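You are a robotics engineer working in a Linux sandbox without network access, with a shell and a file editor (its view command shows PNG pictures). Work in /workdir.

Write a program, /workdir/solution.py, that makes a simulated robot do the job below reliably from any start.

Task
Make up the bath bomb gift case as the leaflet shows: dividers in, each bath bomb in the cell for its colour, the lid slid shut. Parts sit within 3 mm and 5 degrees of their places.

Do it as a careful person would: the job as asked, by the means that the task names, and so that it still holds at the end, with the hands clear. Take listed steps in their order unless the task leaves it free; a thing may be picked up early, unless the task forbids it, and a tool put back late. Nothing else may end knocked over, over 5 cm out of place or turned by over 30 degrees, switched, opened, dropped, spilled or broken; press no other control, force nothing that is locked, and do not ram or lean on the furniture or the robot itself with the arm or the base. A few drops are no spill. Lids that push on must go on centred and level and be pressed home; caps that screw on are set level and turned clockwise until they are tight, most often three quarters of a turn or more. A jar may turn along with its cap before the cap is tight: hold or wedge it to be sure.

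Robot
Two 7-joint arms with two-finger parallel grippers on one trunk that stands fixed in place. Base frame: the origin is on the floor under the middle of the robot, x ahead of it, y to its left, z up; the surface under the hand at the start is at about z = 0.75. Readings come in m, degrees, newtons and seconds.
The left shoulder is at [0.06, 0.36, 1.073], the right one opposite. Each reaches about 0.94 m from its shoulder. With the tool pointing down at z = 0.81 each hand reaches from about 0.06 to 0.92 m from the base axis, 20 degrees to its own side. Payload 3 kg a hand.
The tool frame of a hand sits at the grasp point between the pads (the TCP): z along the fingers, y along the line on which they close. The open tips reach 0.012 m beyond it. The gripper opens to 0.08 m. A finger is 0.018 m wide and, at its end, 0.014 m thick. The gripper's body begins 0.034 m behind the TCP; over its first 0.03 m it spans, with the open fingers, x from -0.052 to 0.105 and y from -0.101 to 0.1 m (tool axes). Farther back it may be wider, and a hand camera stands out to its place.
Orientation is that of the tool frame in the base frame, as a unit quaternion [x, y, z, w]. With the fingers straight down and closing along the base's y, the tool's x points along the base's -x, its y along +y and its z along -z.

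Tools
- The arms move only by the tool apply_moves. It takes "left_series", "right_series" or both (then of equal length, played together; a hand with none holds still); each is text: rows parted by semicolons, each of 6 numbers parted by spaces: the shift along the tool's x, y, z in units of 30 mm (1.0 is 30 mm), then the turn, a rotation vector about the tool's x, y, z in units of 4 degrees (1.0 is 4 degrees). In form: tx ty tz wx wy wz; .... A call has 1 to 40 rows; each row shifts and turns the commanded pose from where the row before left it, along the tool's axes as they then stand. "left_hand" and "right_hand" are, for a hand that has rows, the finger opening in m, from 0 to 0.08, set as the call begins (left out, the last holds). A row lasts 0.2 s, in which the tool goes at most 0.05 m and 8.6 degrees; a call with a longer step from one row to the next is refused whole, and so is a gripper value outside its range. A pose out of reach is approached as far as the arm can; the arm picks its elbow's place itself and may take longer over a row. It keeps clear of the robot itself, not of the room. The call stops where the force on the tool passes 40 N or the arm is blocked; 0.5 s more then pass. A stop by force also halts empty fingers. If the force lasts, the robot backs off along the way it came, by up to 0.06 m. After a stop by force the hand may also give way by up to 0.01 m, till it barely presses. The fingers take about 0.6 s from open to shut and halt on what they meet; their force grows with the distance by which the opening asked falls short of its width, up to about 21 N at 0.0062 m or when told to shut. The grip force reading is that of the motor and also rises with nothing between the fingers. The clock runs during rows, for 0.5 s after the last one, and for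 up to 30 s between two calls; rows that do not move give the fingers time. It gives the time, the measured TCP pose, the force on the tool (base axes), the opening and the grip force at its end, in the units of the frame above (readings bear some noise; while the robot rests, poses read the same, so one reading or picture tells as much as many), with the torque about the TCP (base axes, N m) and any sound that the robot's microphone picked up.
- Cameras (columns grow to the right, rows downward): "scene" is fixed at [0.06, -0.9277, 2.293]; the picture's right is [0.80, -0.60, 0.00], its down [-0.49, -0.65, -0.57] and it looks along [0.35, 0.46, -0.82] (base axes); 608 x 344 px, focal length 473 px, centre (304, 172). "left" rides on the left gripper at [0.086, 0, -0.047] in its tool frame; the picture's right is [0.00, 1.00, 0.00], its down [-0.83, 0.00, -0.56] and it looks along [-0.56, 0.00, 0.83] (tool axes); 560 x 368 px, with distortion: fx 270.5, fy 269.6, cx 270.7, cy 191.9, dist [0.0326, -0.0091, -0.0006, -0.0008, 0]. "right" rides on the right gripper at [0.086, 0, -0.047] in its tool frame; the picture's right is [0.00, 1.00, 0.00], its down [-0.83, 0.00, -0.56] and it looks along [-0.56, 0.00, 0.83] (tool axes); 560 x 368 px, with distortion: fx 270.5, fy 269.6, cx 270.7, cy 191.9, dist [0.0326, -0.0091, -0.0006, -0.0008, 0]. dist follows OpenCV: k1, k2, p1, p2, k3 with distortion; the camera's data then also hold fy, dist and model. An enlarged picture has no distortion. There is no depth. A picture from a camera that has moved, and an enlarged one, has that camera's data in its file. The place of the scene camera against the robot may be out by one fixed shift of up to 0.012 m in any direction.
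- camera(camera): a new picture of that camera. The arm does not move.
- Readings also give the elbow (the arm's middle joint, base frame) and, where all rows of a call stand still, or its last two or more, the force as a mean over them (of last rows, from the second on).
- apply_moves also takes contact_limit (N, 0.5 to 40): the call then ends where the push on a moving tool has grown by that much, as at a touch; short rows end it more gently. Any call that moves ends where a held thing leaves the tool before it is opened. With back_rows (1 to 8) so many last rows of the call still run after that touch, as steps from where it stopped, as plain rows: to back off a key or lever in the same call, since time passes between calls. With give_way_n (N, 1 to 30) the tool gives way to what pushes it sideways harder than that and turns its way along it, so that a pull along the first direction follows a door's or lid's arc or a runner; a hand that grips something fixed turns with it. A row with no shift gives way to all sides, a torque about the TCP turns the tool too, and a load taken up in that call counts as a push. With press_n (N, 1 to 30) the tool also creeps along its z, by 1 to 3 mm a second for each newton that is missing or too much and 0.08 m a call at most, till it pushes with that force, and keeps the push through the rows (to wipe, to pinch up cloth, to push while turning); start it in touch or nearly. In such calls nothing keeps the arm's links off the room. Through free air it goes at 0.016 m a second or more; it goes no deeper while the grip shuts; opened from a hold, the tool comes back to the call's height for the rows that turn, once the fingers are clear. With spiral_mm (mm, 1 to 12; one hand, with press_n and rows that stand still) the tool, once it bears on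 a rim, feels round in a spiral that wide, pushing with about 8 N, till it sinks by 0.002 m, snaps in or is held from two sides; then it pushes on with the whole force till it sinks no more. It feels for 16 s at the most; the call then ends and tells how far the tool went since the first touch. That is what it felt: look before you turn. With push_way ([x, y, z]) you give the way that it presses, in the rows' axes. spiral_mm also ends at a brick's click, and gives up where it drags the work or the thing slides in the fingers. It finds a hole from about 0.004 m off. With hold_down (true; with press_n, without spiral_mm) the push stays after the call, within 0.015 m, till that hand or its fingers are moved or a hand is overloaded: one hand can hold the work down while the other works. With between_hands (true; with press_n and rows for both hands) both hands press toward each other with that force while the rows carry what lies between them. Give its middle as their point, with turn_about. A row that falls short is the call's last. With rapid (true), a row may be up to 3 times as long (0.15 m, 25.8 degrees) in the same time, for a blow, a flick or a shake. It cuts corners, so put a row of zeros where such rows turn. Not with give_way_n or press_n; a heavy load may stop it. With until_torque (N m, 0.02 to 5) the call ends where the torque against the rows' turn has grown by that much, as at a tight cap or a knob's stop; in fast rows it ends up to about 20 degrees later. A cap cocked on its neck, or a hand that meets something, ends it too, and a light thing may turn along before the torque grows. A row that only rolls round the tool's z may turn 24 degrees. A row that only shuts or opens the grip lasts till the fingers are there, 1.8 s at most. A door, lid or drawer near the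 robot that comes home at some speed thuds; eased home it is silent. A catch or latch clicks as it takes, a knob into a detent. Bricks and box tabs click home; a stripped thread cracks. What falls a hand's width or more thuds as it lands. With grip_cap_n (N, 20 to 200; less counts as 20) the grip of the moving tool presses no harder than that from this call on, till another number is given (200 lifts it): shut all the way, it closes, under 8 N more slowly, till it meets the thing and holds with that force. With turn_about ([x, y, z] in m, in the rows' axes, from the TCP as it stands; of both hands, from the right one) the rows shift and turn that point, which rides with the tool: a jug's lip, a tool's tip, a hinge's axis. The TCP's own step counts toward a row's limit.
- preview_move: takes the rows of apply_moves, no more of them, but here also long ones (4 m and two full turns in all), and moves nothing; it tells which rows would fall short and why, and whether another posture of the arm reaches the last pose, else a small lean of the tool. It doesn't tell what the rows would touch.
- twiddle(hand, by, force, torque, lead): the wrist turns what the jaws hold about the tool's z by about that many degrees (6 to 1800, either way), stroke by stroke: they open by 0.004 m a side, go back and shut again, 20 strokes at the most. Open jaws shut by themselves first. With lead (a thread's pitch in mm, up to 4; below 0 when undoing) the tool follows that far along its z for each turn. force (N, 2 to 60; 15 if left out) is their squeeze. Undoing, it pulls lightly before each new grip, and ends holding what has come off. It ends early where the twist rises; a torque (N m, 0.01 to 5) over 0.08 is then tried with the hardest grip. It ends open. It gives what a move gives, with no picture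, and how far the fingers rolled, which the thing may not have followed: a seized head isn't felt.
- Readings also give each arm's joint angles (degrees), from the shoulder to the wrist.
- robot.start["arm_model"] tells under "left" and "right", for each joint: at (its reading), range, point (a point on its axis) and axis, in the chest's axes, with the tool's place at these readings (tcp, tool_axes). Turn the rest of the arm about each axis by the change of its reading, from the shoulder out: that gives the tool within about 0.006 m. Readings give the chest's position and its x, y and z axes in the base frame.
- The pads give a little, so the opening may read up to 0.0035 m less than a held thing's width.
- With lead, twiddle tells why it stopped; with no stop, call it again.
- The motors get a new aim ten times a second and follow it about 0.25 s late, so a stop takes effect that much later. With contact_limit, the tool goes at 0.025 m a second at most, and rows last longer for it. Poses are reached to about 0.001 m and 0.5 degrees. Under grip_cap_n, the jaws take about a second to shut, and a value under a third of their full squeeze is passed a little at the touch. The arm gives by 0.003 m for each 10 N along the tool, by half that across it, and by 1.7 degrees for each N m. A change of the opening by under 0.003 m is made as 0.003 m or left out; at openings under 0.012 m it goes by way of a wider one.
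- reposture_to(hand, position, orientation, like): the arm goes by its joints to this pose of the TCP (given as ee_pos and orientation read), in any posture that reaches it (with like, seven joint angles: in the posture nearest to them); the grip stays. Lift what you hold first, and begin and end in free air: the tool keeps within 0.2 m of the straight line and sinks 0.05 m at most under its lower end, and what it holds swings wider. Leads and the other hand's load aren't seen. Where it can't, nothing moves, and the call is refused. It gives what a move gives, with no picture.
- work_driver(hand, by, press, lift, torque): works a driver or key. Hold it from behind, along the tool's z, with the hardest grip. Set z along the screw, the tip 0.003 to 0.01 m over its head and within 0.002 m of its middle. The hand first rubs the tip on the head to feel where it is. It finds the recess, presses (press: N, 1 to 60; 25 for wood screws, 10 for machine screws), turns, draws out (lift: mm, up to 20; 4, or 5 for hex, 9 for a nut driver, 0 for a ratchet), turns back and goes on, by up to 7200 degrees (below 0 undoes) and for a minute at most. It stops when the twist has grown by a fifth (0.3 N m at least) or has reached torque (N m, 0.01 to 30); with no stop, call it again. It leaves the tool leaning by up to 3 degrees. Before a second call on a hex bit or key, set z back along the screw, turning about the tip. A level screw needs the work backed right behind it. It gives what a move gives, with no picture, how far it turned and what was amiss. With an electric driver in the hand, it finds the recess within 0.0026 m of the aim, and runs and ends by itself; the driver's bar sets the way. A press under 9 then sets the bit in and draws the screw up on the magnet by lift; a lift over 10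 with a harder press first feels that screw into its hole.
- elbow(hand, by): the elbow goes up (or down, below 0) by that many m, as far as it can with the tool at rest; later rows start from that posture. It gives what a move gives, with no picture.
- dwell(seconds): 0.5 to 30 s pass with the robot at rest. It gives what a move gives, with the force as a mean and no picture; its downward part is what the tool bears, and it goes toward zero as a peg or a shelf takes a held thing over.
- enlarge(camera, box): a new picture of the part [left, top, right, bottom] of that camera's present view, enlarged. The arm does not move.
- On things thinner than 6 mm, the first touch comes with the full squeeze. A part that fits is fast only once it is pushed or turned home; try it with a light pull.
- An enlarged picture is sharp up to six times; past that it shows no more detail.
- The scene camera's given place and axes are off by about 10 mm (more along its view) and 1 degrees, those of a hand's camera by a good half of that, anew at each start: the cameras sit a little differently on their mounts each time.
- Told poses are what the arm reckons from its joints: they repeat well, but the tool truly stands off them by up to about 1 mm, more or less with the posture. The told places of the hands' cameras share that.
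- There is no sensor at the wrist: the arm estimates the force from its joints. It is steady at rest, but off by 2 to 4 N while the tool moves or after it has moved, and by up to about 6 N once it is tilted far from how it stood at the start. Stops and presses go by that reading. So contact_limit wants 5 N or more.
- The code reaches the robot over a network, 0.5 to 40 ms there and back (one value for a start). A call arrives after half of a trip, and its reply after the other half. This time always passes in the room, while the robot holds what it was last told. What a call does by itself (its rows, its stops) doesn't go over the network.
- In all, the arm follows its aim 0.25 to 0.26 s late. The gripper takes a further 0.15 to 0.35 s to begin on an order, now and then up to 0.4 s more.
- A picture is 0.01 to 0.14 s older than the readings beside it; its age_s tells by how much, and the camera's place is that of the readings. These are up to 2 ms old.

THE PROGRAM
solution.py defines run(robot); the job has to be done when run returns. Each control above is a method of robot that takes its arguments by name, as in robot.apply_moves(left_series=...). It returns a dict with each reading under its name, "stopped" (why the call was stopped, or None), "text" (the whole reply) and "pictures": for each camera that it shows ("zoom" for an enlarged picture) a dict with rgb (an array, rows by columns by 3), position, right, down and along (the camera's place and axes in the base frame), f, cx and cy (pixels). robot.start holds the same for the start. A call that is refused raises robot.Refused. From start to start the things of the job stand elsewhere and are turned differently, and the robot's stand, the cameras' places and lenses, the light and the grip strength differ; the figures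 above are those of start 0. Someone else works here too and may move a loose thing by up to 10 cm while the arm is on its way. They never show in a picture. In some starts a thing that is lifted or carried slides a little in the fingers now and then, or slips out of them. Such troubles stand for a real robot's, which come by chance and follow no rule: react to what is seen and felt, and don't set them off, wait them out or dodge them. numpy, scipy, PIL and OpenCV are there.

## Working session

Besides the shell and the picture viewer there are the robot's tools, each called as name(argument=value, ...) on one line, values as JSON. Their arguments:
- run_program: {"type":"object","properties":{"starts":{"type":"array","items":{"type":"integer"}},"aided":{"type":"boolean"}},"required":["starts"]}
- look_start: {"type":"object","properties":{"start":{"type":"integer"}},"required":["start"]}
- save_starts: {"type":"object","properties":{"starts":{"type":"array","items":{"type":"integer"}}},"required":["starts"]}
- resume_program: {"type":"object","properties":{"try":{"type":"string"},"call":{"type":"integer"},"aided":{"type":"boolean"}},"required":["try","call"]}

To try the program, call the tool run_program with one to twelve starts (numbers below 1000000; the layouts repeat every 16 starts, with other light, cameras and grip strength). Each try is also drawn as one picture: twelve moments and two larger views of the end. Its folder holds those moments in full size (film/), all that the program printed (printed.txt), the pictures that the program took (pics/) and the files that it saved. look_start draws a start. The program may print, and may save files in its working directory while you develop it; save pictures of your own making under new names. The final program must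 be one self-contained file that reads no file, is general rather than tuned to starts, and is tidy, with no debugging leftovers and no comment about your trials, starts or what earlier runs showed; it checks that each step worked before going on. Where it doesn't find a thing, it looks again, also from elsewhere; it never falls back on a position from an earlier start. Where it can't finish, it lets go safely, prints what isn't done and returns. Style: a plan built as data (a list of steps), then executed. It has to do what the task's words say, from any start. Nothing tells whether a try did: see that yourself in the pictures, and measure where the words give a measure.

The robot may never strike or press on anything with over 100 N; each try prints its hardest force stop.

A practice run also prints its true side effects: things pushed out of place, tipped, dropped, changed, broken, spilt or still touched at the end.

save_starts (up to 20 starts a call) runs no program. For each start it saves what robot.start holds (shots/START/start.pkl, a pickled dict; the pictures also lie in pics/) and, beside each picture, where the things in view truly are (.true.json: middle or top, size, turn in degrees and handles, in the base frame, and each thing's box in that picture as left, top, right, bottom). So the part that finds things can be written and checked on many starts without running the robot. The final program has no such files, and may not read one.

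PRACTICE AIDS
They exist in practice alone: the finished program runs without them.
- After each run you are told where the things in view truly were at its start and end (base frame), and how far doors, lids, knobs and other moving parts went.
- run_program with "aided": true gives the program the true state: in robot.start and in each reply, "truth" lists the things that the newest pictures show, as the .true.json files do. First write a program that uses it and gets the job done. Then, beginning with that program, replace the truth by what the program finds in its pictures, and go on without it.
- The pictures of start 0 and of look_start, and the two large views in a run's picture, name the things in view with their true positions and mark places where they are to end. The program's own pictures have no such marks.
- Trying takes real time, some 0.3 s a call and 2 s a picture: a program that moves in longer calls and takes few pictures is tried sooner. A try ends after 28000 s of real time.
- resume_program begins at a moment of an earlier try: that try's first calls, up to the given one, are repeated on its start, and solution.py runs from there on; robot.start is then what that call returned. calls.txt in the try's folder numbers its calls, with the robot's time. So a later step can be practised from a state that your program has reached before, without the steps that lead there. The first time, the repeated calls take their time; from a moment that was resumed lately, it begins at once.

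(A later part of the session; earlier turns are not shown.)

run_program(starts=[32,33,34,35,36,37,38,39,40,41,43,44], aided=true)

```text
start 32: the program ran to its end; ended at 461 s after 356 calls; force stops 0; side effects: none; picture: runs/021_start32/film.png
truly, at the start (base frame, m): wooden gift case middle [0.753, -0.115, 0.781], turned -90.0 degrees; long divider middle [0.769, 0.165, 0.77], turned -90.0 degrees; short divider middle [0.825, 0.165, 0.77], turned -90.0 degrees; long divider middle [0.741, 0.165, 0.77], turned -90.0 degrees; short divider middle [0.797, 0.165, 0.77], turned -90.0 degrees; pink bath bomb middle [0.584, -0.283, 0.78], turned -90.0 degrees; pink bath bomb middle [0.584, -0.349, 0.78], turned -90.0 degrees; yellow bath bomb middle [0.584, -0.415, 0.78], turned -90.0 degrees; blue bath bomb middle [0.65, -0.283, 0.78], turned -90.0 degrees; yellow bath bomb middle [0.65, -0.349, 0.78], turned -90.0 degrees; pink bath bomb middle [0.65, -0.415, 0.78], turned -90.0 degrees; blue bath bomb middle [0.716, -0.284, 0.78], turned -90.0 degrees; blue bath bomb middle [0.716, -0.416, 0.78], turned 153.0 degrees; yellow bath bomb middle [0.689, -0.521, 0.772], turned 134.0 degrees; sliding lid middle [0.625, 0.167, 0.782], turned -90.0 degrees; white kit tray middle [0.65, -0.349, 0.759], turned -90.0 degrees
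truly, at the end (base frame, m): wooden gift case middle [0.661, -0.115, 0.781], turned -90.0 degrees; long divider middle [0.632, -0.114, 0.771], turned -90.0 degrees; short divider middle [0.661, -0.083, 0.771], turned 0.0 degrees; long divider middle [0.689, -0.114, 0.771], turned -90.0 degrees; short divider middle [0.661, -0.145, 0.771], turned 0.0 degrees; pink bath bomb middle [0.718, -0.115, 0.777], turned -115.0 degrees; pink bath bomb middle [0.604, -0.052, 0.777], turned -115.0 degrees; yellow bath bomb middle [0.604, -0.115, 0.777], turned -90.0 degrees; blue bath bomb middle [0.661, -0.114, 0.777], turned -91.0 degrees; yellow bath bomb middle [0.661, -0.052, 0.777], turned -90.0 degrees; pink bath bomb middle [0.661, -0.178, 0.777], turned -120.0 degrees; blue bath bomb middle [0.717, -0.052, 0.777], turned -90.0 degrees; blue bath bomb middle [0.605, -0.177, 0.777], turned 153.0 degrees; yellow bath bomb middle [0.717, -0.176, 0.777], turned 134.0 degrees; sliding lid middle [0.661, -0.113, 0.813], turned -90.0 degrees; white kit tray middle [0.649, -0.347, 0.759], turned -91.0 degrees
put a blue bomb in cell (-1, -1): the bomb is not in its cell

start 33: the program ran to its end; ended at 513 s after 387 calls; force stops 0; side effects: none; picture: runs/021_start33/film.png
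truly, at the start (base frame, m): wooden gift case middle [0.662, 0.092, 0.781], turned -92.0 degrees; long divider middle [0.716, 0.358, 0.77], turned -93.0 degrees; short divider middle [0.771, 0.355, 0.77], turned -93.0 degrees; long divider middle [0.688, 0.359, 0.77], turned -93.0 degrees; short divider middle [0.743, 0.357, 0.77], turned -93.0 degrees; pink bath bomb middle [0.513, -0.076, 0.78], turned -92.0 degrees; pink bath bomb middle [0.511, -0.142, 0.78], turned -92.0 degrees; yellow bath bomb middle [0.508, -0.208, 0.78], turned -92.0 degrees; blue bath bomb middle [0.579, -0.078, 0.78], turned -92.0 degrees; yellow bath bomb middle [0.576, -0.144, 0.78], turned -92.0 degrees; pink bath bomb middle [0.567, -0.289, 0.772], turned -28.0 degrees; blue bath bomb middle [0.645, -0.081, 0.78], turned -92.0 degrees; blue bath bomb middle [0.642, -0.147, 0.78], turned -92.0 degrees; yellow bath bomb middle [0.64, -0.213, 0.78], turned -92.0 degrees; sliding lid middle [0.572, 0.367, 0.782], turned -93.0 degrees; grey kit tray middle [0.632, 0.362, 0.761], turned -93.0 degrees
truly, at the end (base frame, m): wooden gift case middle [0.638, 0.091, 0.781], turned -90.0 degrees; long divider middle [0.61, 0.091, 0.771], turned -90.0 degrees; short divider middle [0.638, 0.122, 0.771], turned 0.0 degrees; long divider middle [0.666, 0.091, 0.771], turned -90.0 degrees; short divider middle [0.638, 0.059, 0.771], turned 0.0 degrees; pink bath bomb middle [0.694, 0.091, 0.777], turned -118.0 degrees; pink bath bomb middle [0.581, 0.153, 0.777], turned -123.0 degrees; yellow bath bomb middle [0.694, 0.029, 0.777], turned -92.0 degrees; blue bath bomb middle [0.694, 0.154, 0.777], turned -112.0 degrees; yellow bath bomb middle [0.638, 0.153, 0.777], turned -92.0 degrees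; pink bath bomb middle [0.637, 0.029, 0.777], turned -29.0 degrees; blue bath bomb middle [0.638, 0.091, 0.777], turned -118.0 degrees; blue bath bomb middle [0.581, 0.029, 0.777], turned -112.0 degrees; yellow bath bomb middle [0.581, 0.091, 0.777], turned -92.0 degrees; sliding lid middle [0.637, 0.092, 0.813], turned -90.0 degrees; grey kit tray middle [0.599, 0.363, 0.761], turned -93.0 degrees
fit the left short divider: the divider met something on its way down
put a blue bomb in cell (-1, -1): the bomb is not in its cell

start 34: the program ran to its end; ended at 228 s after 170 calls; force stops 0; side effects: none; picture: runs/021_start34/film.png
truly, at the start (base frame, m): wooden gift case middle [0.76, 0.016, 0.781], turned -88.0 degrees; long divider middle [0.769, 0.265, 0.77], turned -90.0 degrees; short divider middle [0.825, 0.265, 0.77], turned -90.0 degrees; long divider middle [0.741, 0.265, 0.77], turned -90.0 degrees; short divider middle [0.797, 0.265, 0.77], turned -90.0 degrees; pink bath bomb middle [0.603, -0.179, 0.78], turned -89.0 degrees; pink bath bomb middle [0.605, -0.245, 0.78], turned -89.0 degrees; yellow bath bomb middle [0.606, -0.31, 0.78], turned -89.0 degrees; blue bath bomb middle [0.669, -0.177, 0.78], turned -89.0 degrees; yellow bath bomb middle [0.616, -0.412, 0.772], turned 32.0 degrees; pink bath bomb middle [0.734, -0.409, 0.772], turned -75.0 degrees; blue bath bomb middle [0.735, -0.175, 0.78], turned -89.0 degrees; blue bath bomb middle [0.737, -0.241, 0.78], turned -89.0 degrees; yellow bath bomb middle [0.738, -0.307, 0.78], turned -89.0 degrees; sliding lid middle [0.625, 0.267, 0.782], turned -90.0 degrees; white kit tray middle [0.671, -0.243, 0.759], turned -89.0 degrees
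truly, at the end (base frame, m): wooden gift case middle [0.695, 0.016, 0.781], turned -90.0 degrees; long divider middle [0.724, 0.017, 0.771], turned -90.0 degrees; short divider middle [0.788, 0.265, 0.77], turned -90.0 degrees; long divider middle [0.705, 0.265, 0.77], turned -90.0 degrees; short divider middle [0.667, 0.024, 0.771], turned -90.0 degrees; pink bath bomb middle [0.603, -0.179, 0.78], turned -89.0 degrees; pink bath bomb middle [0.605, -0.245, 0.78], turned -89.0 degrees; yellow bath bomb middle [0.606, -0.31, 0.78], turned -89.0 degrees; blue bath bomb middle [0.669, -0.177, 0.78], turned -89.0 degrees; yellow bath bomb middle [0.616, -0.412, 0.772], turned 32.0 degrees; pink bath bomb middle [0.734, -0.409, 0.772], turned -75.0 degrees; blue bath bomb middle [0.735, -0.175, 0.78], turned -89.0 degrees; blue bath bomb middle [0.737, -0.241, 0.78], turned -89.0 degrees; yellow bath bomb middle [0.738, -0.307, 0.78], turned -89.0 degrees; sliding lid middle [0.587, 0.266, 0.782], turned -90.0 degrees; grey kit tray middle [0.65, 0.264, 0.761], turned -90.0 degrees
fit the right short divider: the divider met something on its way down
fit the right short divider: the divider is not in its holder
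fit the right short divider: the divider is not in its holder
fit the right short divider: the divider is not in its holder
fit the right short divider: the divider is not in its holder
Not done: fit the right short divider; fit the left short divider; put a pink bomb in cell (1, 0); put a pink bomb in cell (-1, 1); put a pink bomb in cell (0, -1); put a blue bomb in cell (0, 0); put a blue bomb in cell (1, 1); put a blue bomb in cell (-1, -1); put a yellow bomb in cell (0, 1); put a yellow bomb in cell (-1, 0); put a yellow bomb in cell (1, -1); check all the cells; slide the lid shut; push the tray back

start 35: the program ran to its end; ended at 482 s after 370 calls; force stops 0; side effects: none; picture: runs/021_start35/film.png
truly, at the start (base frame, m): wooden gift case middle [0.7, 0.05, 0.781], turned -90.0 degrees; long divider middle [0.763, 0.339, 0.77], turned -81.0 degrees; short divider middle [0.818, 0.348, 0.77], turned -81.0 degrees; long divider middle [0.735, 0.334, 0.77], turned -81.0 degrees; short divider middle [0.791, 0.343, 0.77], turned -81.0 degrees; pink bath bomb middle [0.562, -0.115, 0.78], turned -95.0 degrees; pink bath bomb middle [0.556, -0.181, 0.78], turned -95.0 degrees; yellow bath bomb middle [0.549, -0.247, 0.78], turned -95.0 degrees; blue bath bomb middle [0.627, -0.121, 0.78], turned -95.0 degrees; yellow bath bomb middle [0.621, -0.187, 0.78], turned -95.0 degrees; pink bath bomb middle [0.618, -0.338, 0.772], turned -9.0 degrees; blue bath bomb middle [0.693, -0.128, 0.78], turned -95.0 degrees; blue bath bomb middle [0.687, -0.193, 0.78], turned -95.0 degrees; yellow bath bomb middle [0.681, -0.259, 0.78], turned -95.0 degrees; sliding lid middle [0.621, 0.318, 0.782], turned -81.0 degrees; grey kit tray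 middle [0.68, 0.325, 0.761], turned -81.0 degrees
truly, at the end (base frame, m): wooden gift case middle [0.669, 0.05, 0.781], turned -90.0 degrees; long divider middle [0.641, 0.05, 0.771], turned -90.0 degrees; short divider middle [0.669, 0.081, 0.771], turned 0.0 degrees; long divider middle [0.698, 0.05, 0.771], turned -90.0 degrees; short divider middle [0.67, 0.018, 0.771], turned 0.0 degrees; pink bath bomb middle [0.727, 0.05, 0.777], turned -121.0 degrees; pink bath bomb middle [0.613, 0.112, 0.777], turned -120.0 degrees; yellow bath bomb middle [0.727, -0.012, 0.777], turned -95.0 degrees; blue bath bomb middle [0.67, 0.05, 0.777], turned -119.0 degrees; yellow bath bomb middle [0.669, 0.112, 0.777], turned -95.0 degrees; pink bath bomb middle [0.67, -0.013, 0.777], turned -9.0 degrees; blue bath bomb middle [0.726, 0.112, 0.777], turned -120.0 degrees; blue bath bomb middle [0.613, -0.013, 0.777], turned -120.0 degrees; yellow bath bomb middle [0.613, 0.05, 0.777], turned -94.0 degrees; sliding lid middle [0.67, 0.051, 0.813], turned -90.0 degrees; grey kit tray middle [0.645, 0.323, 0.761], turned -80.0 degrees
fit the far long divider: the load slid in the fingers

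start 36: the program ran to its end; ended at 519 s after 384 calls; force stops 0; side effects: none; picture: runs/021_start36/film.png
truly, at the start (base frame, m): wooden gift case middle [0.727, 0.113, 0.781], turned -105.0 degrees; long divider middle [0.776, 0.397, 0.77], turned -91.0 degrees; short divider middle [0.832, 0.396, 0.77], turned -91.0 degrees; long divider middle [0.748, 0.398, 0.77], turned -91.0 degrees; short divider middle [0.804, 0.396, 0.77], turned -91.0 degrees; pink bath bomb middle [0.591, -0.081, 0.78], turned -87.0 degrees; pink bath bomb middle [0.595, -0.147, 0.78], turned -87.0 degrees; yellow bath bomb middle [0.599, -0.212, 0.78], turned -87.0 degrees; blue bath bomb middle [0.657, -0.077, 0.78], turned -87.0 degrees; yellow bath bomb middle [0.629, -0.312, 0.772], turned 105.0 degrees; pink bath bomb middle [0.665, -0.208, 0.78], turned -87.0 degrees; blue bath bomb middle [0.723, -0.073, 0.78], turned -87.0 degrees; blue bath bomb middle [0.727, -0.139, 0.78], turned -87.0 degrees; yellow bath bomb middle [0.748, -0.31, 0.772], turned -159.0 degrees; sliding lid middle [0.632, 0.403, 0.782], turned -91.0 degrees; white kit tray middle [0.661, -0.143, 0.759], turned -87.0 degrees
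truly, at the end (base frame, m): wooden gift case middle [0.62, 0.112, 0.781], turned -90.0 degrees; long divider middle [0.592, 0.112, 0.771], turned -90.0 degrees; short divider middle [0.62, 0.144, 0.771], turned 0.0 degrees; long divider middle [0.649, 0.112, 0.771], turned -90.0 degrees; short divider middle [0.621, 0.081, 0.771], turned 0.0 degrees; pink bath bomb middle [0.678, 0.112, 0.777], turned -56.0 degrees; pink bath bomb middle [0.563, 0.175, 0.777], turned -56.0 degrees; yellow bath bomb middle [0.621, 0.174, 0.777], turned -86.0 degrees; blue bath bomb middle [0.621, 0.112, 0.777], turned -87.0 degrees; yellow bath bomb middle [0.564, 0.113, 0.777], turned 106.0 degrees; pink bath bomb middle [0.621, 0.05, 0.777], turned -86.0 degrees; blue bath bomb middle [0.677, 0.176, 0.777], turned -61.0 degrees; blue bath bomb middle [0.564, 0.05, 0.777], turned -86.0 degrees; yellow bath bomb middle [0.677, 0.05, 0.777], turned -159.0 degrees; sliding lid middle [0.62, 0.113, 0.813], turned -90.0 degrees; grey kit tray middle [0.66, 0.399, 0.761], turned -91.0 degrees
put a blue bomb in cell (-1, -1): the bomb is not in its cell
slide the lid shut: the load slid in the fingers

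start 37: the program ran to its end; ended at 480 s after 377 calls; force stops 0; side effects: none; picture: runs/021_start37/film.png
truly, at the start (base frame, m): wooden gift case middle [0.724, 0.061, 0.781], turned -90.0 degrees; long divider middle [0.773, 0.333, 0.77], turned -88.0 degrees; short divider middle [0.829, 0.334, 0.77], turned -88.0 degrees; long divider middle [0.745, 0.332, 0.77], turned -88.0 degrees; short divider middle [0.801, 0.333, 0.77], turned -88.0 degrees; pink bath bomb middle [0.593, -0.12, 0.78], turned -94.0 degrees; pink bath bomb middle [0.589, -0.186, 0.78], turned -94.0 degrees; yellow bath bomb middle [0.585, -0.252, 0.78], turned -94.0 degrees; blue bath bomb middle [0.659, -0.124, 0.78], turned -94.0 degrees; yellow bath bomb middle [0.655, -0.19, 0.78], turned -94.0 degrees; pink bath bomb middle [0.715, -0.358, 0.772], turned -122.0 degrees; blue bath bomb middle [0.725, -0.128, 0.78], turned -94.0 degrees; blue bath bomb middle [0.72, -0.194, 0.78], turned -94.0 degrees; yellow bath bomb middle [0.716, -0.26, 0.78], turned -94.0 degrees; sliding lid middle [0.629, 0.331, 0.782], turned -88.0 degrees; grey kit tray middle [0.689, 0.33, 0.761], turned -88.0 degrees
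truly, at the end (base frame, m): wooden gift case middle [0.661, 0.057, 0.781], turned -90.0 degrees; long divider middle [0.632, 0.057, 0.771], turned -90.0 degrees; short divider middle [0.66, 0.088, 0.771], turned 0.0 degrees; long divider middle [0.689, 0.057, 0.771], turned -90.0 degrees; short divider middle [0.661, 0.026, 0.771], turned 0.0 degrees; pink bath bomb middle [0.717, 0.057, 0.777], turned -139.0 degrees; pink bath bomb middle [0.605, 0.12, 0.777], turned -124.0 degrees; yellow bath bomb middle [0.605, 0.057, 0.777], turned -94.0 degrees; blue bath bomb middle [0.661, 0.056, 0.777], turned -119.0 degrees; yellow bath bomb middle [0.661, 0.119, 0.777], turned -94.0 degrees; pink bath bomb middle [0.662, -0.006, 0.777], turned -122.0 degrees; blue bath bomb middle [0.718, 0.12, 0.777], turned -53.0 degrees; blue bath bomb middle [0.605, -0.005, 0.777], turned -63.0 degrees; yellow bath bomb middle [0.718, -0.005, 0.777], turned -94.0 degrees; sliding lid middle [0.661, 0.059, 0.813], turned -90.0 degrees; grey kit tray middle [0.654, 0.33, 0.761], turned -88.0 degrees
put a yellow bomb in cell (-1, 0): the bomb is not in its cell

start 38: the program ran to its end; ended at 652 s after 479 calls; force stops 0; side effects: none; picture: runs/021_start38/film.png
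truly, at the start (base frame, m): wooden gift case middle [0.595, -0.041, 0.781], turned -91.0 degrees; long divider middle [0.676, 0.214, 0.77], turned -89.0 degrees; short divider middle [0.732, 0.215, 0.77], turned -89.0 degrees; long divider middle [0.648, 0.214, 0.77], turned -89.0 degrees; short divider middle [0.704, 0.215, 0.77], turned -89.0 degrees; pink bath bomb middle [0.492, -0.227, 0.78], turned -87.0 degrees; pink bath bomb middle [0.495, -0.292, 0.78], turned -87.0 degrees; yellow bath bomb middle [0.498, -0.358, 0.78], turned -87.0 degrees; blue bath bomb middle [0.558, -0.223, 0.78], turned -87.0 degrees; yellow bath bomb middle [0.573, -0.473, 0.772], turned 66.0 degrees; pink bath bomb middle [0.564, -0.355, 0.78], turned -87.0 degrees; blue bath bomb middle [0.624, -0.22, 0.78], turned -87.0 degrees; blue bath bomb middle [0.627, -0.286, 0.78], turned -87.0 degrees; yellow bath bomb middle [0.63, -0.352, 0.78], turned -87.0 degrees; sliding lid middle [0.532, 0.214, 0.782], turned -89.0 degrees; white kit tray middle [0.561, -0.289, 0.759], turned -87.0 degrees
truly, at the end (base frame, m): wooden gift case middle [0.594, -0.04, 0.781], turned -92.0 degrees; long divider middle [0.565, -0.039, 0.771], turned -92.0 degrees; short divider middle [0.594, -0.009, 0.771], turned -2.0 degrees; long divider middle [0.622, -0.041, 0.771], turned -92.0 degrees; short divider middle [0.593, -0.071, 0.771], turned -1.0 degrees; pink bath bomb middle [0.651, -0.043, 0.777], turned -119.0 degrees; pink bath bomb middle [0.54, 0.024, 0.777], turned -59.0 degrees; yellow bath bomb middle [0.538, -0.038, 0.777], turned -89.0 degrees; blue bath bomb middle [0.653, 0.02, 0.777], turned -89.0 degrees; yellow bath bomb middle [0.648, -0.104, 0.777], turned 64.0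 degrees; pink bath bomb middle [0.593, -0.103, 0.777], turned -84.0 degrees; blue bath bomb middle [0.594, -0.041, 0.777], turned -64.0 degrees; blue bath bomb middle [0.536, -0.102, 0.777], turned -64.0 degrees; yellow bath bomb middle [0.596, 0.022, 0.777], turned -89.0 degrees; sliding lid middle [0.497, 0.208, 0.782], turned -90.0 degrees; white kit tray middle [0.561, -0.288, 0.759], turned -87.0 degrees
put a pink bomb in cell (-1, 1): the bomb is not in its cell
put a blue bomb in cell (-1, -1): the bomb is not in its cell
put a yellow bomb in cell (-1, 0): the bomb is not in its cell
slide the lid shut: the lid is not seen in the hand
slide the lid shut: the lid is not seen in the hand
slide the lid shut: the lid is not seen in the hand
slide the lid shut: the lid is not seen in the hand
slide the lid shut: the lid is not seen in the hand
Not done: slide the lid shut; push the tray back

start 39: the program ran to its end; ended at 478 s after 370 calls; force stops 0; side effects: none; picture: runs/021_start39/film.png
truly, at the start (base frame, m): wooden gift case middle [0.724, 0.069, 0.781], turned -75.0 degrees; long divider middle [0.767, 0.352, 0.77], turned -87.0 degrees; short divider middle [0.823, 0.355, 0.77], turned -87.0 degrees; long divider middle [0.739, 0.351, 0.77], turned -87.0 degrees; short divider middle [0.795, 0.354, 0.77], turned -87.0 degrees; pink bath bomb middle [0.579, -0.134, 0.78], turned -90.0 degrees; pink bath bomb middle [0.579, -0.2, 0.78], turned -90.0 degrees; yellow bath bomb middle [0.579, -0.266, 0.78], turned -90.0 degrees; blue bath bomb middle [0.645, -0.134, 0.78], turned -90.0 degrees; yellow bath bomb middle [0.645, -0.2, 0.78], turned -90.0 degrees; pink bath bomb middle [0.645, -0.266, 0.78], turned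 -90.0 degrees; blue bath bomb middle [0.711, -0.134, 0.78], turned -90.0 degrees; blue bath bomb middle [0.689, -0.369, 0.772], turned 100.0 degrees; yellow bath bomb middle [0.711, -0.266, 0.78], turned -90.0 degrees; sliding lid middle [0.623, 0.347, 0.782], turned -87.0 degrees; white kit tray middle [0.645, -0.2, 0.759], turned -90.0 degrees
truly, at the end (base frame, m): wooden gift case middle [0.655, 0.069, 0.781], turned -89.0 degrees; long divider middle [0.627, 0.069, 0.771], turned -89.0 degrees; short divider middle [0.655, 0.1, 0.771], turned 1.0 degrees; long divider middle [0.683, 0.069, 0.771], turned -89.0 degrees; short divider middle [0.656, 0.038, 0.771], turned 1.0 degrees; pink bath bomb middle [0.713, 0.069, 0.777], turned -60.0 degrees; pink bath bomb middle [0.599, 0.132, 0.777], turned -59.0 degrees; yellow bath bomb middle [0.712, 0.007, 0.777], turned -89.0 degrees; blue bath bomb middle [0.657, 0.068, 0.777], turned -50.0 degrees; yellow bath bomb middle [0.655, 0.131, 0.777], turned -89.0 degrees; pink bath bomb middle [0.657, 0.006, 0.777], turned -59.0 degrees; blue bath bomb middle [0.711, 0.132, 0.777], turned -89.0 degrees; blue bath bomb middle [0.6, 0.005, 0.777], turned 101.0 degrees; yellow bath bomb middle [0.6, 0.068, 0.777], turned -89.0 degrees; sliding lid middle [0.656, 0.07, 0.813], turned -89.0 degrees; grey kit tray middle [0.649, 0.347, 0.761], turned -87.0 degrees
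put a yellow bomb in cell (-1, 0): the bomb is not in its cell

start 40: the program ran to its end; ended at 242 s after 173 calls; force stops 0; side effects: none; picture: runs/021_start40/film.png
truly, at the start (base frame, m): wooden gift case middle [0.781, 0.014, 0.781], turned -90.0 degrees; long divider middle [0.817, 0.261, 0.77], turned -89.0 degrees; short divider middle [0.873, 0.262, 0.77], turned -89.0 degrees; long divider middle [0.789, 0.261, 0.77], turned -89.0 degrees; short divider middle [0.845, 0.261, 0.77], turned -89.0 degrees; pink bath bomb middle [0.619, -0.164, 0.78], turned -91.0 degrees; pink bath bomb middle [0.618, -0.23, 0.78], turned -91.0 degrees; yellow bath bomb middle [0.618, -0.296, 0.78], turned -91.0 degrees; blue bath bomb middle [0.685, -0.164, 0.78], turned -91.0 degrees; yellow bath bomb middle [0.68, -0.418, 0.772], turned -125.0 degrees; pink bath bomb middle [0.798, -0.415, 0.772], turned 44.0 degrees; blue bath bomb middle [0.751, -0.165, 0.78], turned -91.0 degrees; blue bath bomb middle [0.75, -0.231, 0.78], turned -91.0 degrees; yellow bath bomb middle [0.75, -0.297, 0.78], turned -91.0 degrees; sliding lid middle [0.673, 0.261, 0.782], turned -89.0 degrees; grey kit tray middle [0.733, 0.26, 0.761], turned -89.0 degrees
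truly, at the end (base frame, m): wooden gift case middle [0.693, 0.014, 0.781], turned -90.0 degrees; long divider middle [0.785, 0.261, 0.77], turned -89.0 degrees; short divider middle [0.841, 0.262, 0.77], turned -89.0 degrees; long divider middle [0.758, 0.258, 0.77], turned -89.0 degrees; short divider middle [0.813, 0.262, 0.77], turned -89.0 degrees; pink bath bomb middle [0.619, -0.164, 0.78], turned -91.0 degrees; pink bath bomb middle [0.618, -0.23, 0.78], turned -91.0 degrees; yellow bath bomb middle [0.618, -0.296, 0.78], turned -91.0 degrees; blue bath bomb middle [0.685, -0.164, 0.78], turned -91.0 degrees; yellow bath bomb middle [0.68, -0.418, 0.772], turned -125.0 degrees; pink bath bomb middle [0.798, -0.415, 0.772], turned 44.0 degrees; blue bath bomb middle [0.751, -0.165, 0.78], turned -91.0 degrees; blue bath bomb middle [0.75, -0.231, 0.78], turned -91.0 degrees; yellow bath bomb middle [0.75, -0.297, 0.78], turned -91.0 degrees; sliding lid middle [0.641, 0.261, 0.782], turned -89.0 degrees; grey kit tray middle [0.701, 0.26, 0.761], turned -89.0 degrees
fit the far long divider: the load slid in the fingers
fit the far long divider: the load slid in the fingers
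fit the far long divider: the load slid in the fingers
fit the far long divider: the load slid in the fingers
fit the far long divider: the load slid in the fingers
Not done: fit the far long divider; fit the near long divider; fit the right short divider; fit the left short divider; put a pink bomb in cell (1, 0); put a pink bomb in cell (-1, 1); put a pink bomb in cell (0, -1); put a blue bomb in cell (0, 0); put a blue bomb in cell (1, 1); put a blue bomb in cell (-1, -1); put a yellow bomb in cell (0, 1); put a yellow bomb in cell (-1, 0); put a yellow bomb in cell (1, -1); check all the cells; slide the lid shut; push the tray back

start 41: the program ran to its end; ended at 562 s after 428 calls; force stops 0; side effects: none; picture: runs/021_start41/film.png
truly, at the start (base frame, m): wooden gift case middle [0.761, 0.091, 0.781], turned -84.0 degrees; long divider middle [0.815, 0.35, 0.77], turned -92.0 degrees; short divider middle [0.871, 0.348, 0.77], turned -92.0 degrees; long divider middle [0.787, 0.351, 0.77], turned -92.0 degrees; short divider middle [0.843, 0.349, 0.77], turned -92.0 degrees; pink bath bomb middle [0.625, -0.13, 0.78], turned -85.0 degrees; pink bath bomb middle [0.631, -0.195, 0.78], turned -85.0 degrees; yellow bath bomb middle [0.637, -0.261, 0.78], turned -85.0 degrees; blue bath bomb middle [0.691, -0.124, 0.78], turned -85.0 degrees; yellow bath bomb middle [0.697, -0.189, 0.78], turned -85.0 degrees; pink bath bomb middle [0.703, -0.255, 0.78], turned -85.0 degrees; blue bath bomb middle [0.757, -0.118, 0.78], turned -85.0 degrees; blue bath bomb middle [0.763, -0.184, 0.78], turned -85.0 degrees; yellow bath bomb middle [0.708, -0.367, 0.772], turned 83.0 degrees; sliding lid middle [0.671, 0.358, 0.782], turned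 -92.0 degrees; white kit tray middle [0.697, -0.189, 0.759], turned -85.0 degrees
truly, at the end (base frame, m): wooden gift case middle [0.64, 0.087, 0.781], turned -89.0 degrees; long divider middle [0.611, 0.086, 0.771], turned -89.0 degrees; short divider middle [0.639, 0.118, 0.771], turned 1.0 degrees; long divider middle [0.668, 0.087, 0.771], turned -89.0 degrees; short divider middle [0.64, 0.055, 0.771], turned 1.0 degrees; pink bath bomb middle [0.696, 0.088, 0.777], turned -59.0 degrees; pink bath bomb middle [0.583, 0.15, 0.777], turned -59.0 degrees; yellow bath bomb middle [0.583, 0.086, 0.777], turned -84.0 degrees; blue bath bomb middle [0.639, 0.087, 0.777], turned -59.0 degrees; yellow bath bomb middle [0.639, 0.149, 0.777], turned -84.0 degrees; pink bath bomb middle [0.641, 0.025, 0.777], turned -59.0 degrees; blue bath bomb middle [0.695, 0.15, 0.777], turned -65.0 degrees; blue bath bomb middle [0.585, 0.023, 0.777], turned -84.0 degrees; yellow bath bomb middle [0.698, 0.025, 0.777], turned 83.0 degrees; sliding lid middle [0.639, 0.089, 0.813], turned -89.0 degrees; grey kit tray middle [0.697, 0.353, 0.761], turned -92.0 degrees
put a blue bomb in cell (-1, -1): the bomb is not in its cell
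put a yellow bomb in cell (-1, 0): the bomb is not in its cell
slide the lid shut: the lid is not seen in the hand

start 43: the program ran to its end; ended at 426 s after 320 calls; force stops 0; side effects: none; picture: runs/021_start43/film.png
truly, at the start (base frame, m): wooden gift case middle [0.596, 0.107, 0.781], turned -84.0 degrees; long divider middle [0.669, 0.365, 0.77], turned -90.0 degrees; short divider middle [0.725, 0.365, 0.77], turned -90.0 degrees; long divider middle [0.641, 0.365, 0.77], turned -90.0 degrees; short divider middle [0.697, 0.365, 0.77], turned -90.0 degrees; pink bath bomb middle [0.479, -0.084, 0.78], turned -90.0 degrees; pink bath bomb middle [0.479, -0.15, 0.78], turned -90.0 degrees; yellow bath bomb middle [0.479, -0.216, 0.78], turned -90.0 degrees; blue bath bomb middle [0.545, -0.084, 0.78], turned -90.0 degrees; yellow bath bomb middle [0.545, -0.15, 0.78], turned -90.0 degrees; pink bath bomb middle [0.545, -0.216, 0.78], turned -90.0 degrees; blue bath bomb middle [0.611, -0.084, 0.78], turned -90.0 degrees; blue bath bomb middle [0.611, -0.15, 0.78], turned -90.0 degrees; yellow bath bomb middle [0.639, -0.302, 0.772], turned 48.0 degrees; sliding lid middle [0.525, 0.367, 0.782], turned -90.0 degrees; grey kit tray middle [0.585, 0.365, 0.761], turned -90.0 degrees
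truly, at the end (base frame, m): wooden gift case middle [0.596, 0.107, 0.781], turned -84.0 degrees; long divider middle [0.567, 0.104, 0.771], turned -84.0 degrees; short divider middle [0.592, 0.138, 0.771], turned 6.0 degrees; long divider middle [0.624, 0.11, 0.771], turned -84.0 degrees; short divider middle [0.599, 0.076, 0.771], turned 6.0 degrees; pink bath bomb middle [0.652, 0.113, 0.777], turned -58.0 degrees; pink bath bomb middle [0.532, 0.162, 0.777], turned -53.0 degrees; yellow bath bomb middle [0.54, 0.101, 0.777], turned -83.0 degrees; blue bath bomb middle [0.646, 0.175, 0.777], turned -108.0 degrees; yellow bath bomb middle [0.588, 0.169, 0.777], turned -83.0 degrees; pink bath bomb middle [0.603, 0.044, 0.777], turned -48.0 degrees; blue bath bomb middle [0.596, 0.107, 0.777], turned -83.0 degrees; blue bath bomb middle [0.547, 0.038, 0.777], turned -83.0 degrees; yellow bath bomb middle [0.66, 0.051, 0.777], turned 55.0 degrees; sliding lid middle [0.596, 0.108, 0.813], turned -84.0 degrees; grey kit tray middle [0.55, 0.365, 0.761], turned -90.0 degrees

start 44: the program ran to its end; ended at 485 s after 360 calls; force stops 0; side effects: none; picture: runs/021_start44/film.png
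truly, at the start (base frame, m): wooden gift case middle [0.707, 0.049, 0.781], turned -93.0 degrees; long divider middle [0.769, 0.315, 0.77], turned -90.0 degrees; short divider middle [0.825, 0.315, 0.77], turned -90.0 degrees; long divider middle [0.741, 0.315, 0.77], turned -90.0 degrees; short divider middle [0.797, 0.315, 0.77], turned -90.0 degrees; pink bath bomb middle [0.587, -0.125, 0.78], turned -90.0 degrees; pink bath bomb middle [0.587, -0.191, 0.78], turned -90.0 degrees; yellow bath bomb middle [0.587, -0.257, 0.78], turned -90.0 degrees; blue bath bomb middle [0.653, -0.125, 0.78], turned -90.0 degrees; yellow bath bomb middle [0.718, -0.37, 0.772], turned 145.0 degrees; pink bath bomb middle [0.619, -0.344, 0.772], turned 100.0 degrees; blue bath bomb middle [0.719, -0.125, 0.78], turned -90.0 degrees; blue bath bomb middle [0.719, -0.191, 0.78], turned -90.0 degrees; yellow bath bomb middle [0.719, -0.257, 0.78], turned -90.0 degrees; sliding lid middle [0.625, 0.317, 0.782], turned -90.0 degrees; grey kit tray middle [0.685, 0.315, 0.761], turned -90.0 degrees
truly, at the end (base frame, m): wooden gift case middle [0.672, 0.047, 0.781], turned -91.0 degrees; long divider middle [0.643, 0.047, 0.771], turned -91.0 degrees; short divider middle [0.672, 0.078, 0.771], turned -1.0 degrees; long divider middle [0.7, 0.046, 0.771], turned -91.0 degrees; short divider middle [0.671, 0.015, 0.771], turned -1.0 degrees; pink bath bomb middle [0.729, 0.046, 0.777], turned -126.0 degrees; pink bath bomb middle [0.617, 0.11, 0.777], turned -62.0 degrees; yellow bath bomb middle [0.616, 0.048, 0.777], turned -91.0 degrees; blue bath bomb middle [0.673, 0.046, 0.777], turned -91.0 degrees; yellow bath bomb middle [0.728, -0.018, 0.777], turned 144.0 degrees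; pink bath bomb middle [0.67, -0.016, 0.777], turned 98.0 degrees; blue bath bomb middle [0.729, 0.108, 0.777], turned -66.0 degrees; blue bath bomb middle [0.614, -0.014, 0.777], turned -62.0 degrees; yellow bath bomb middle [0.674, 0.109, 0.777], turned -92.0 degrees; sliding lid middle [0.672, 0.049, 0.818], turned -90.0 degrees; grey kit tray middle [0.651, 0.315, 0.761], turned -90.0 degrees
put a blue bomb in cell (-1, -1): the bomb is not in its cell
put a yellow bomb in cell (-1, 0): the bomb is not in its cell
```

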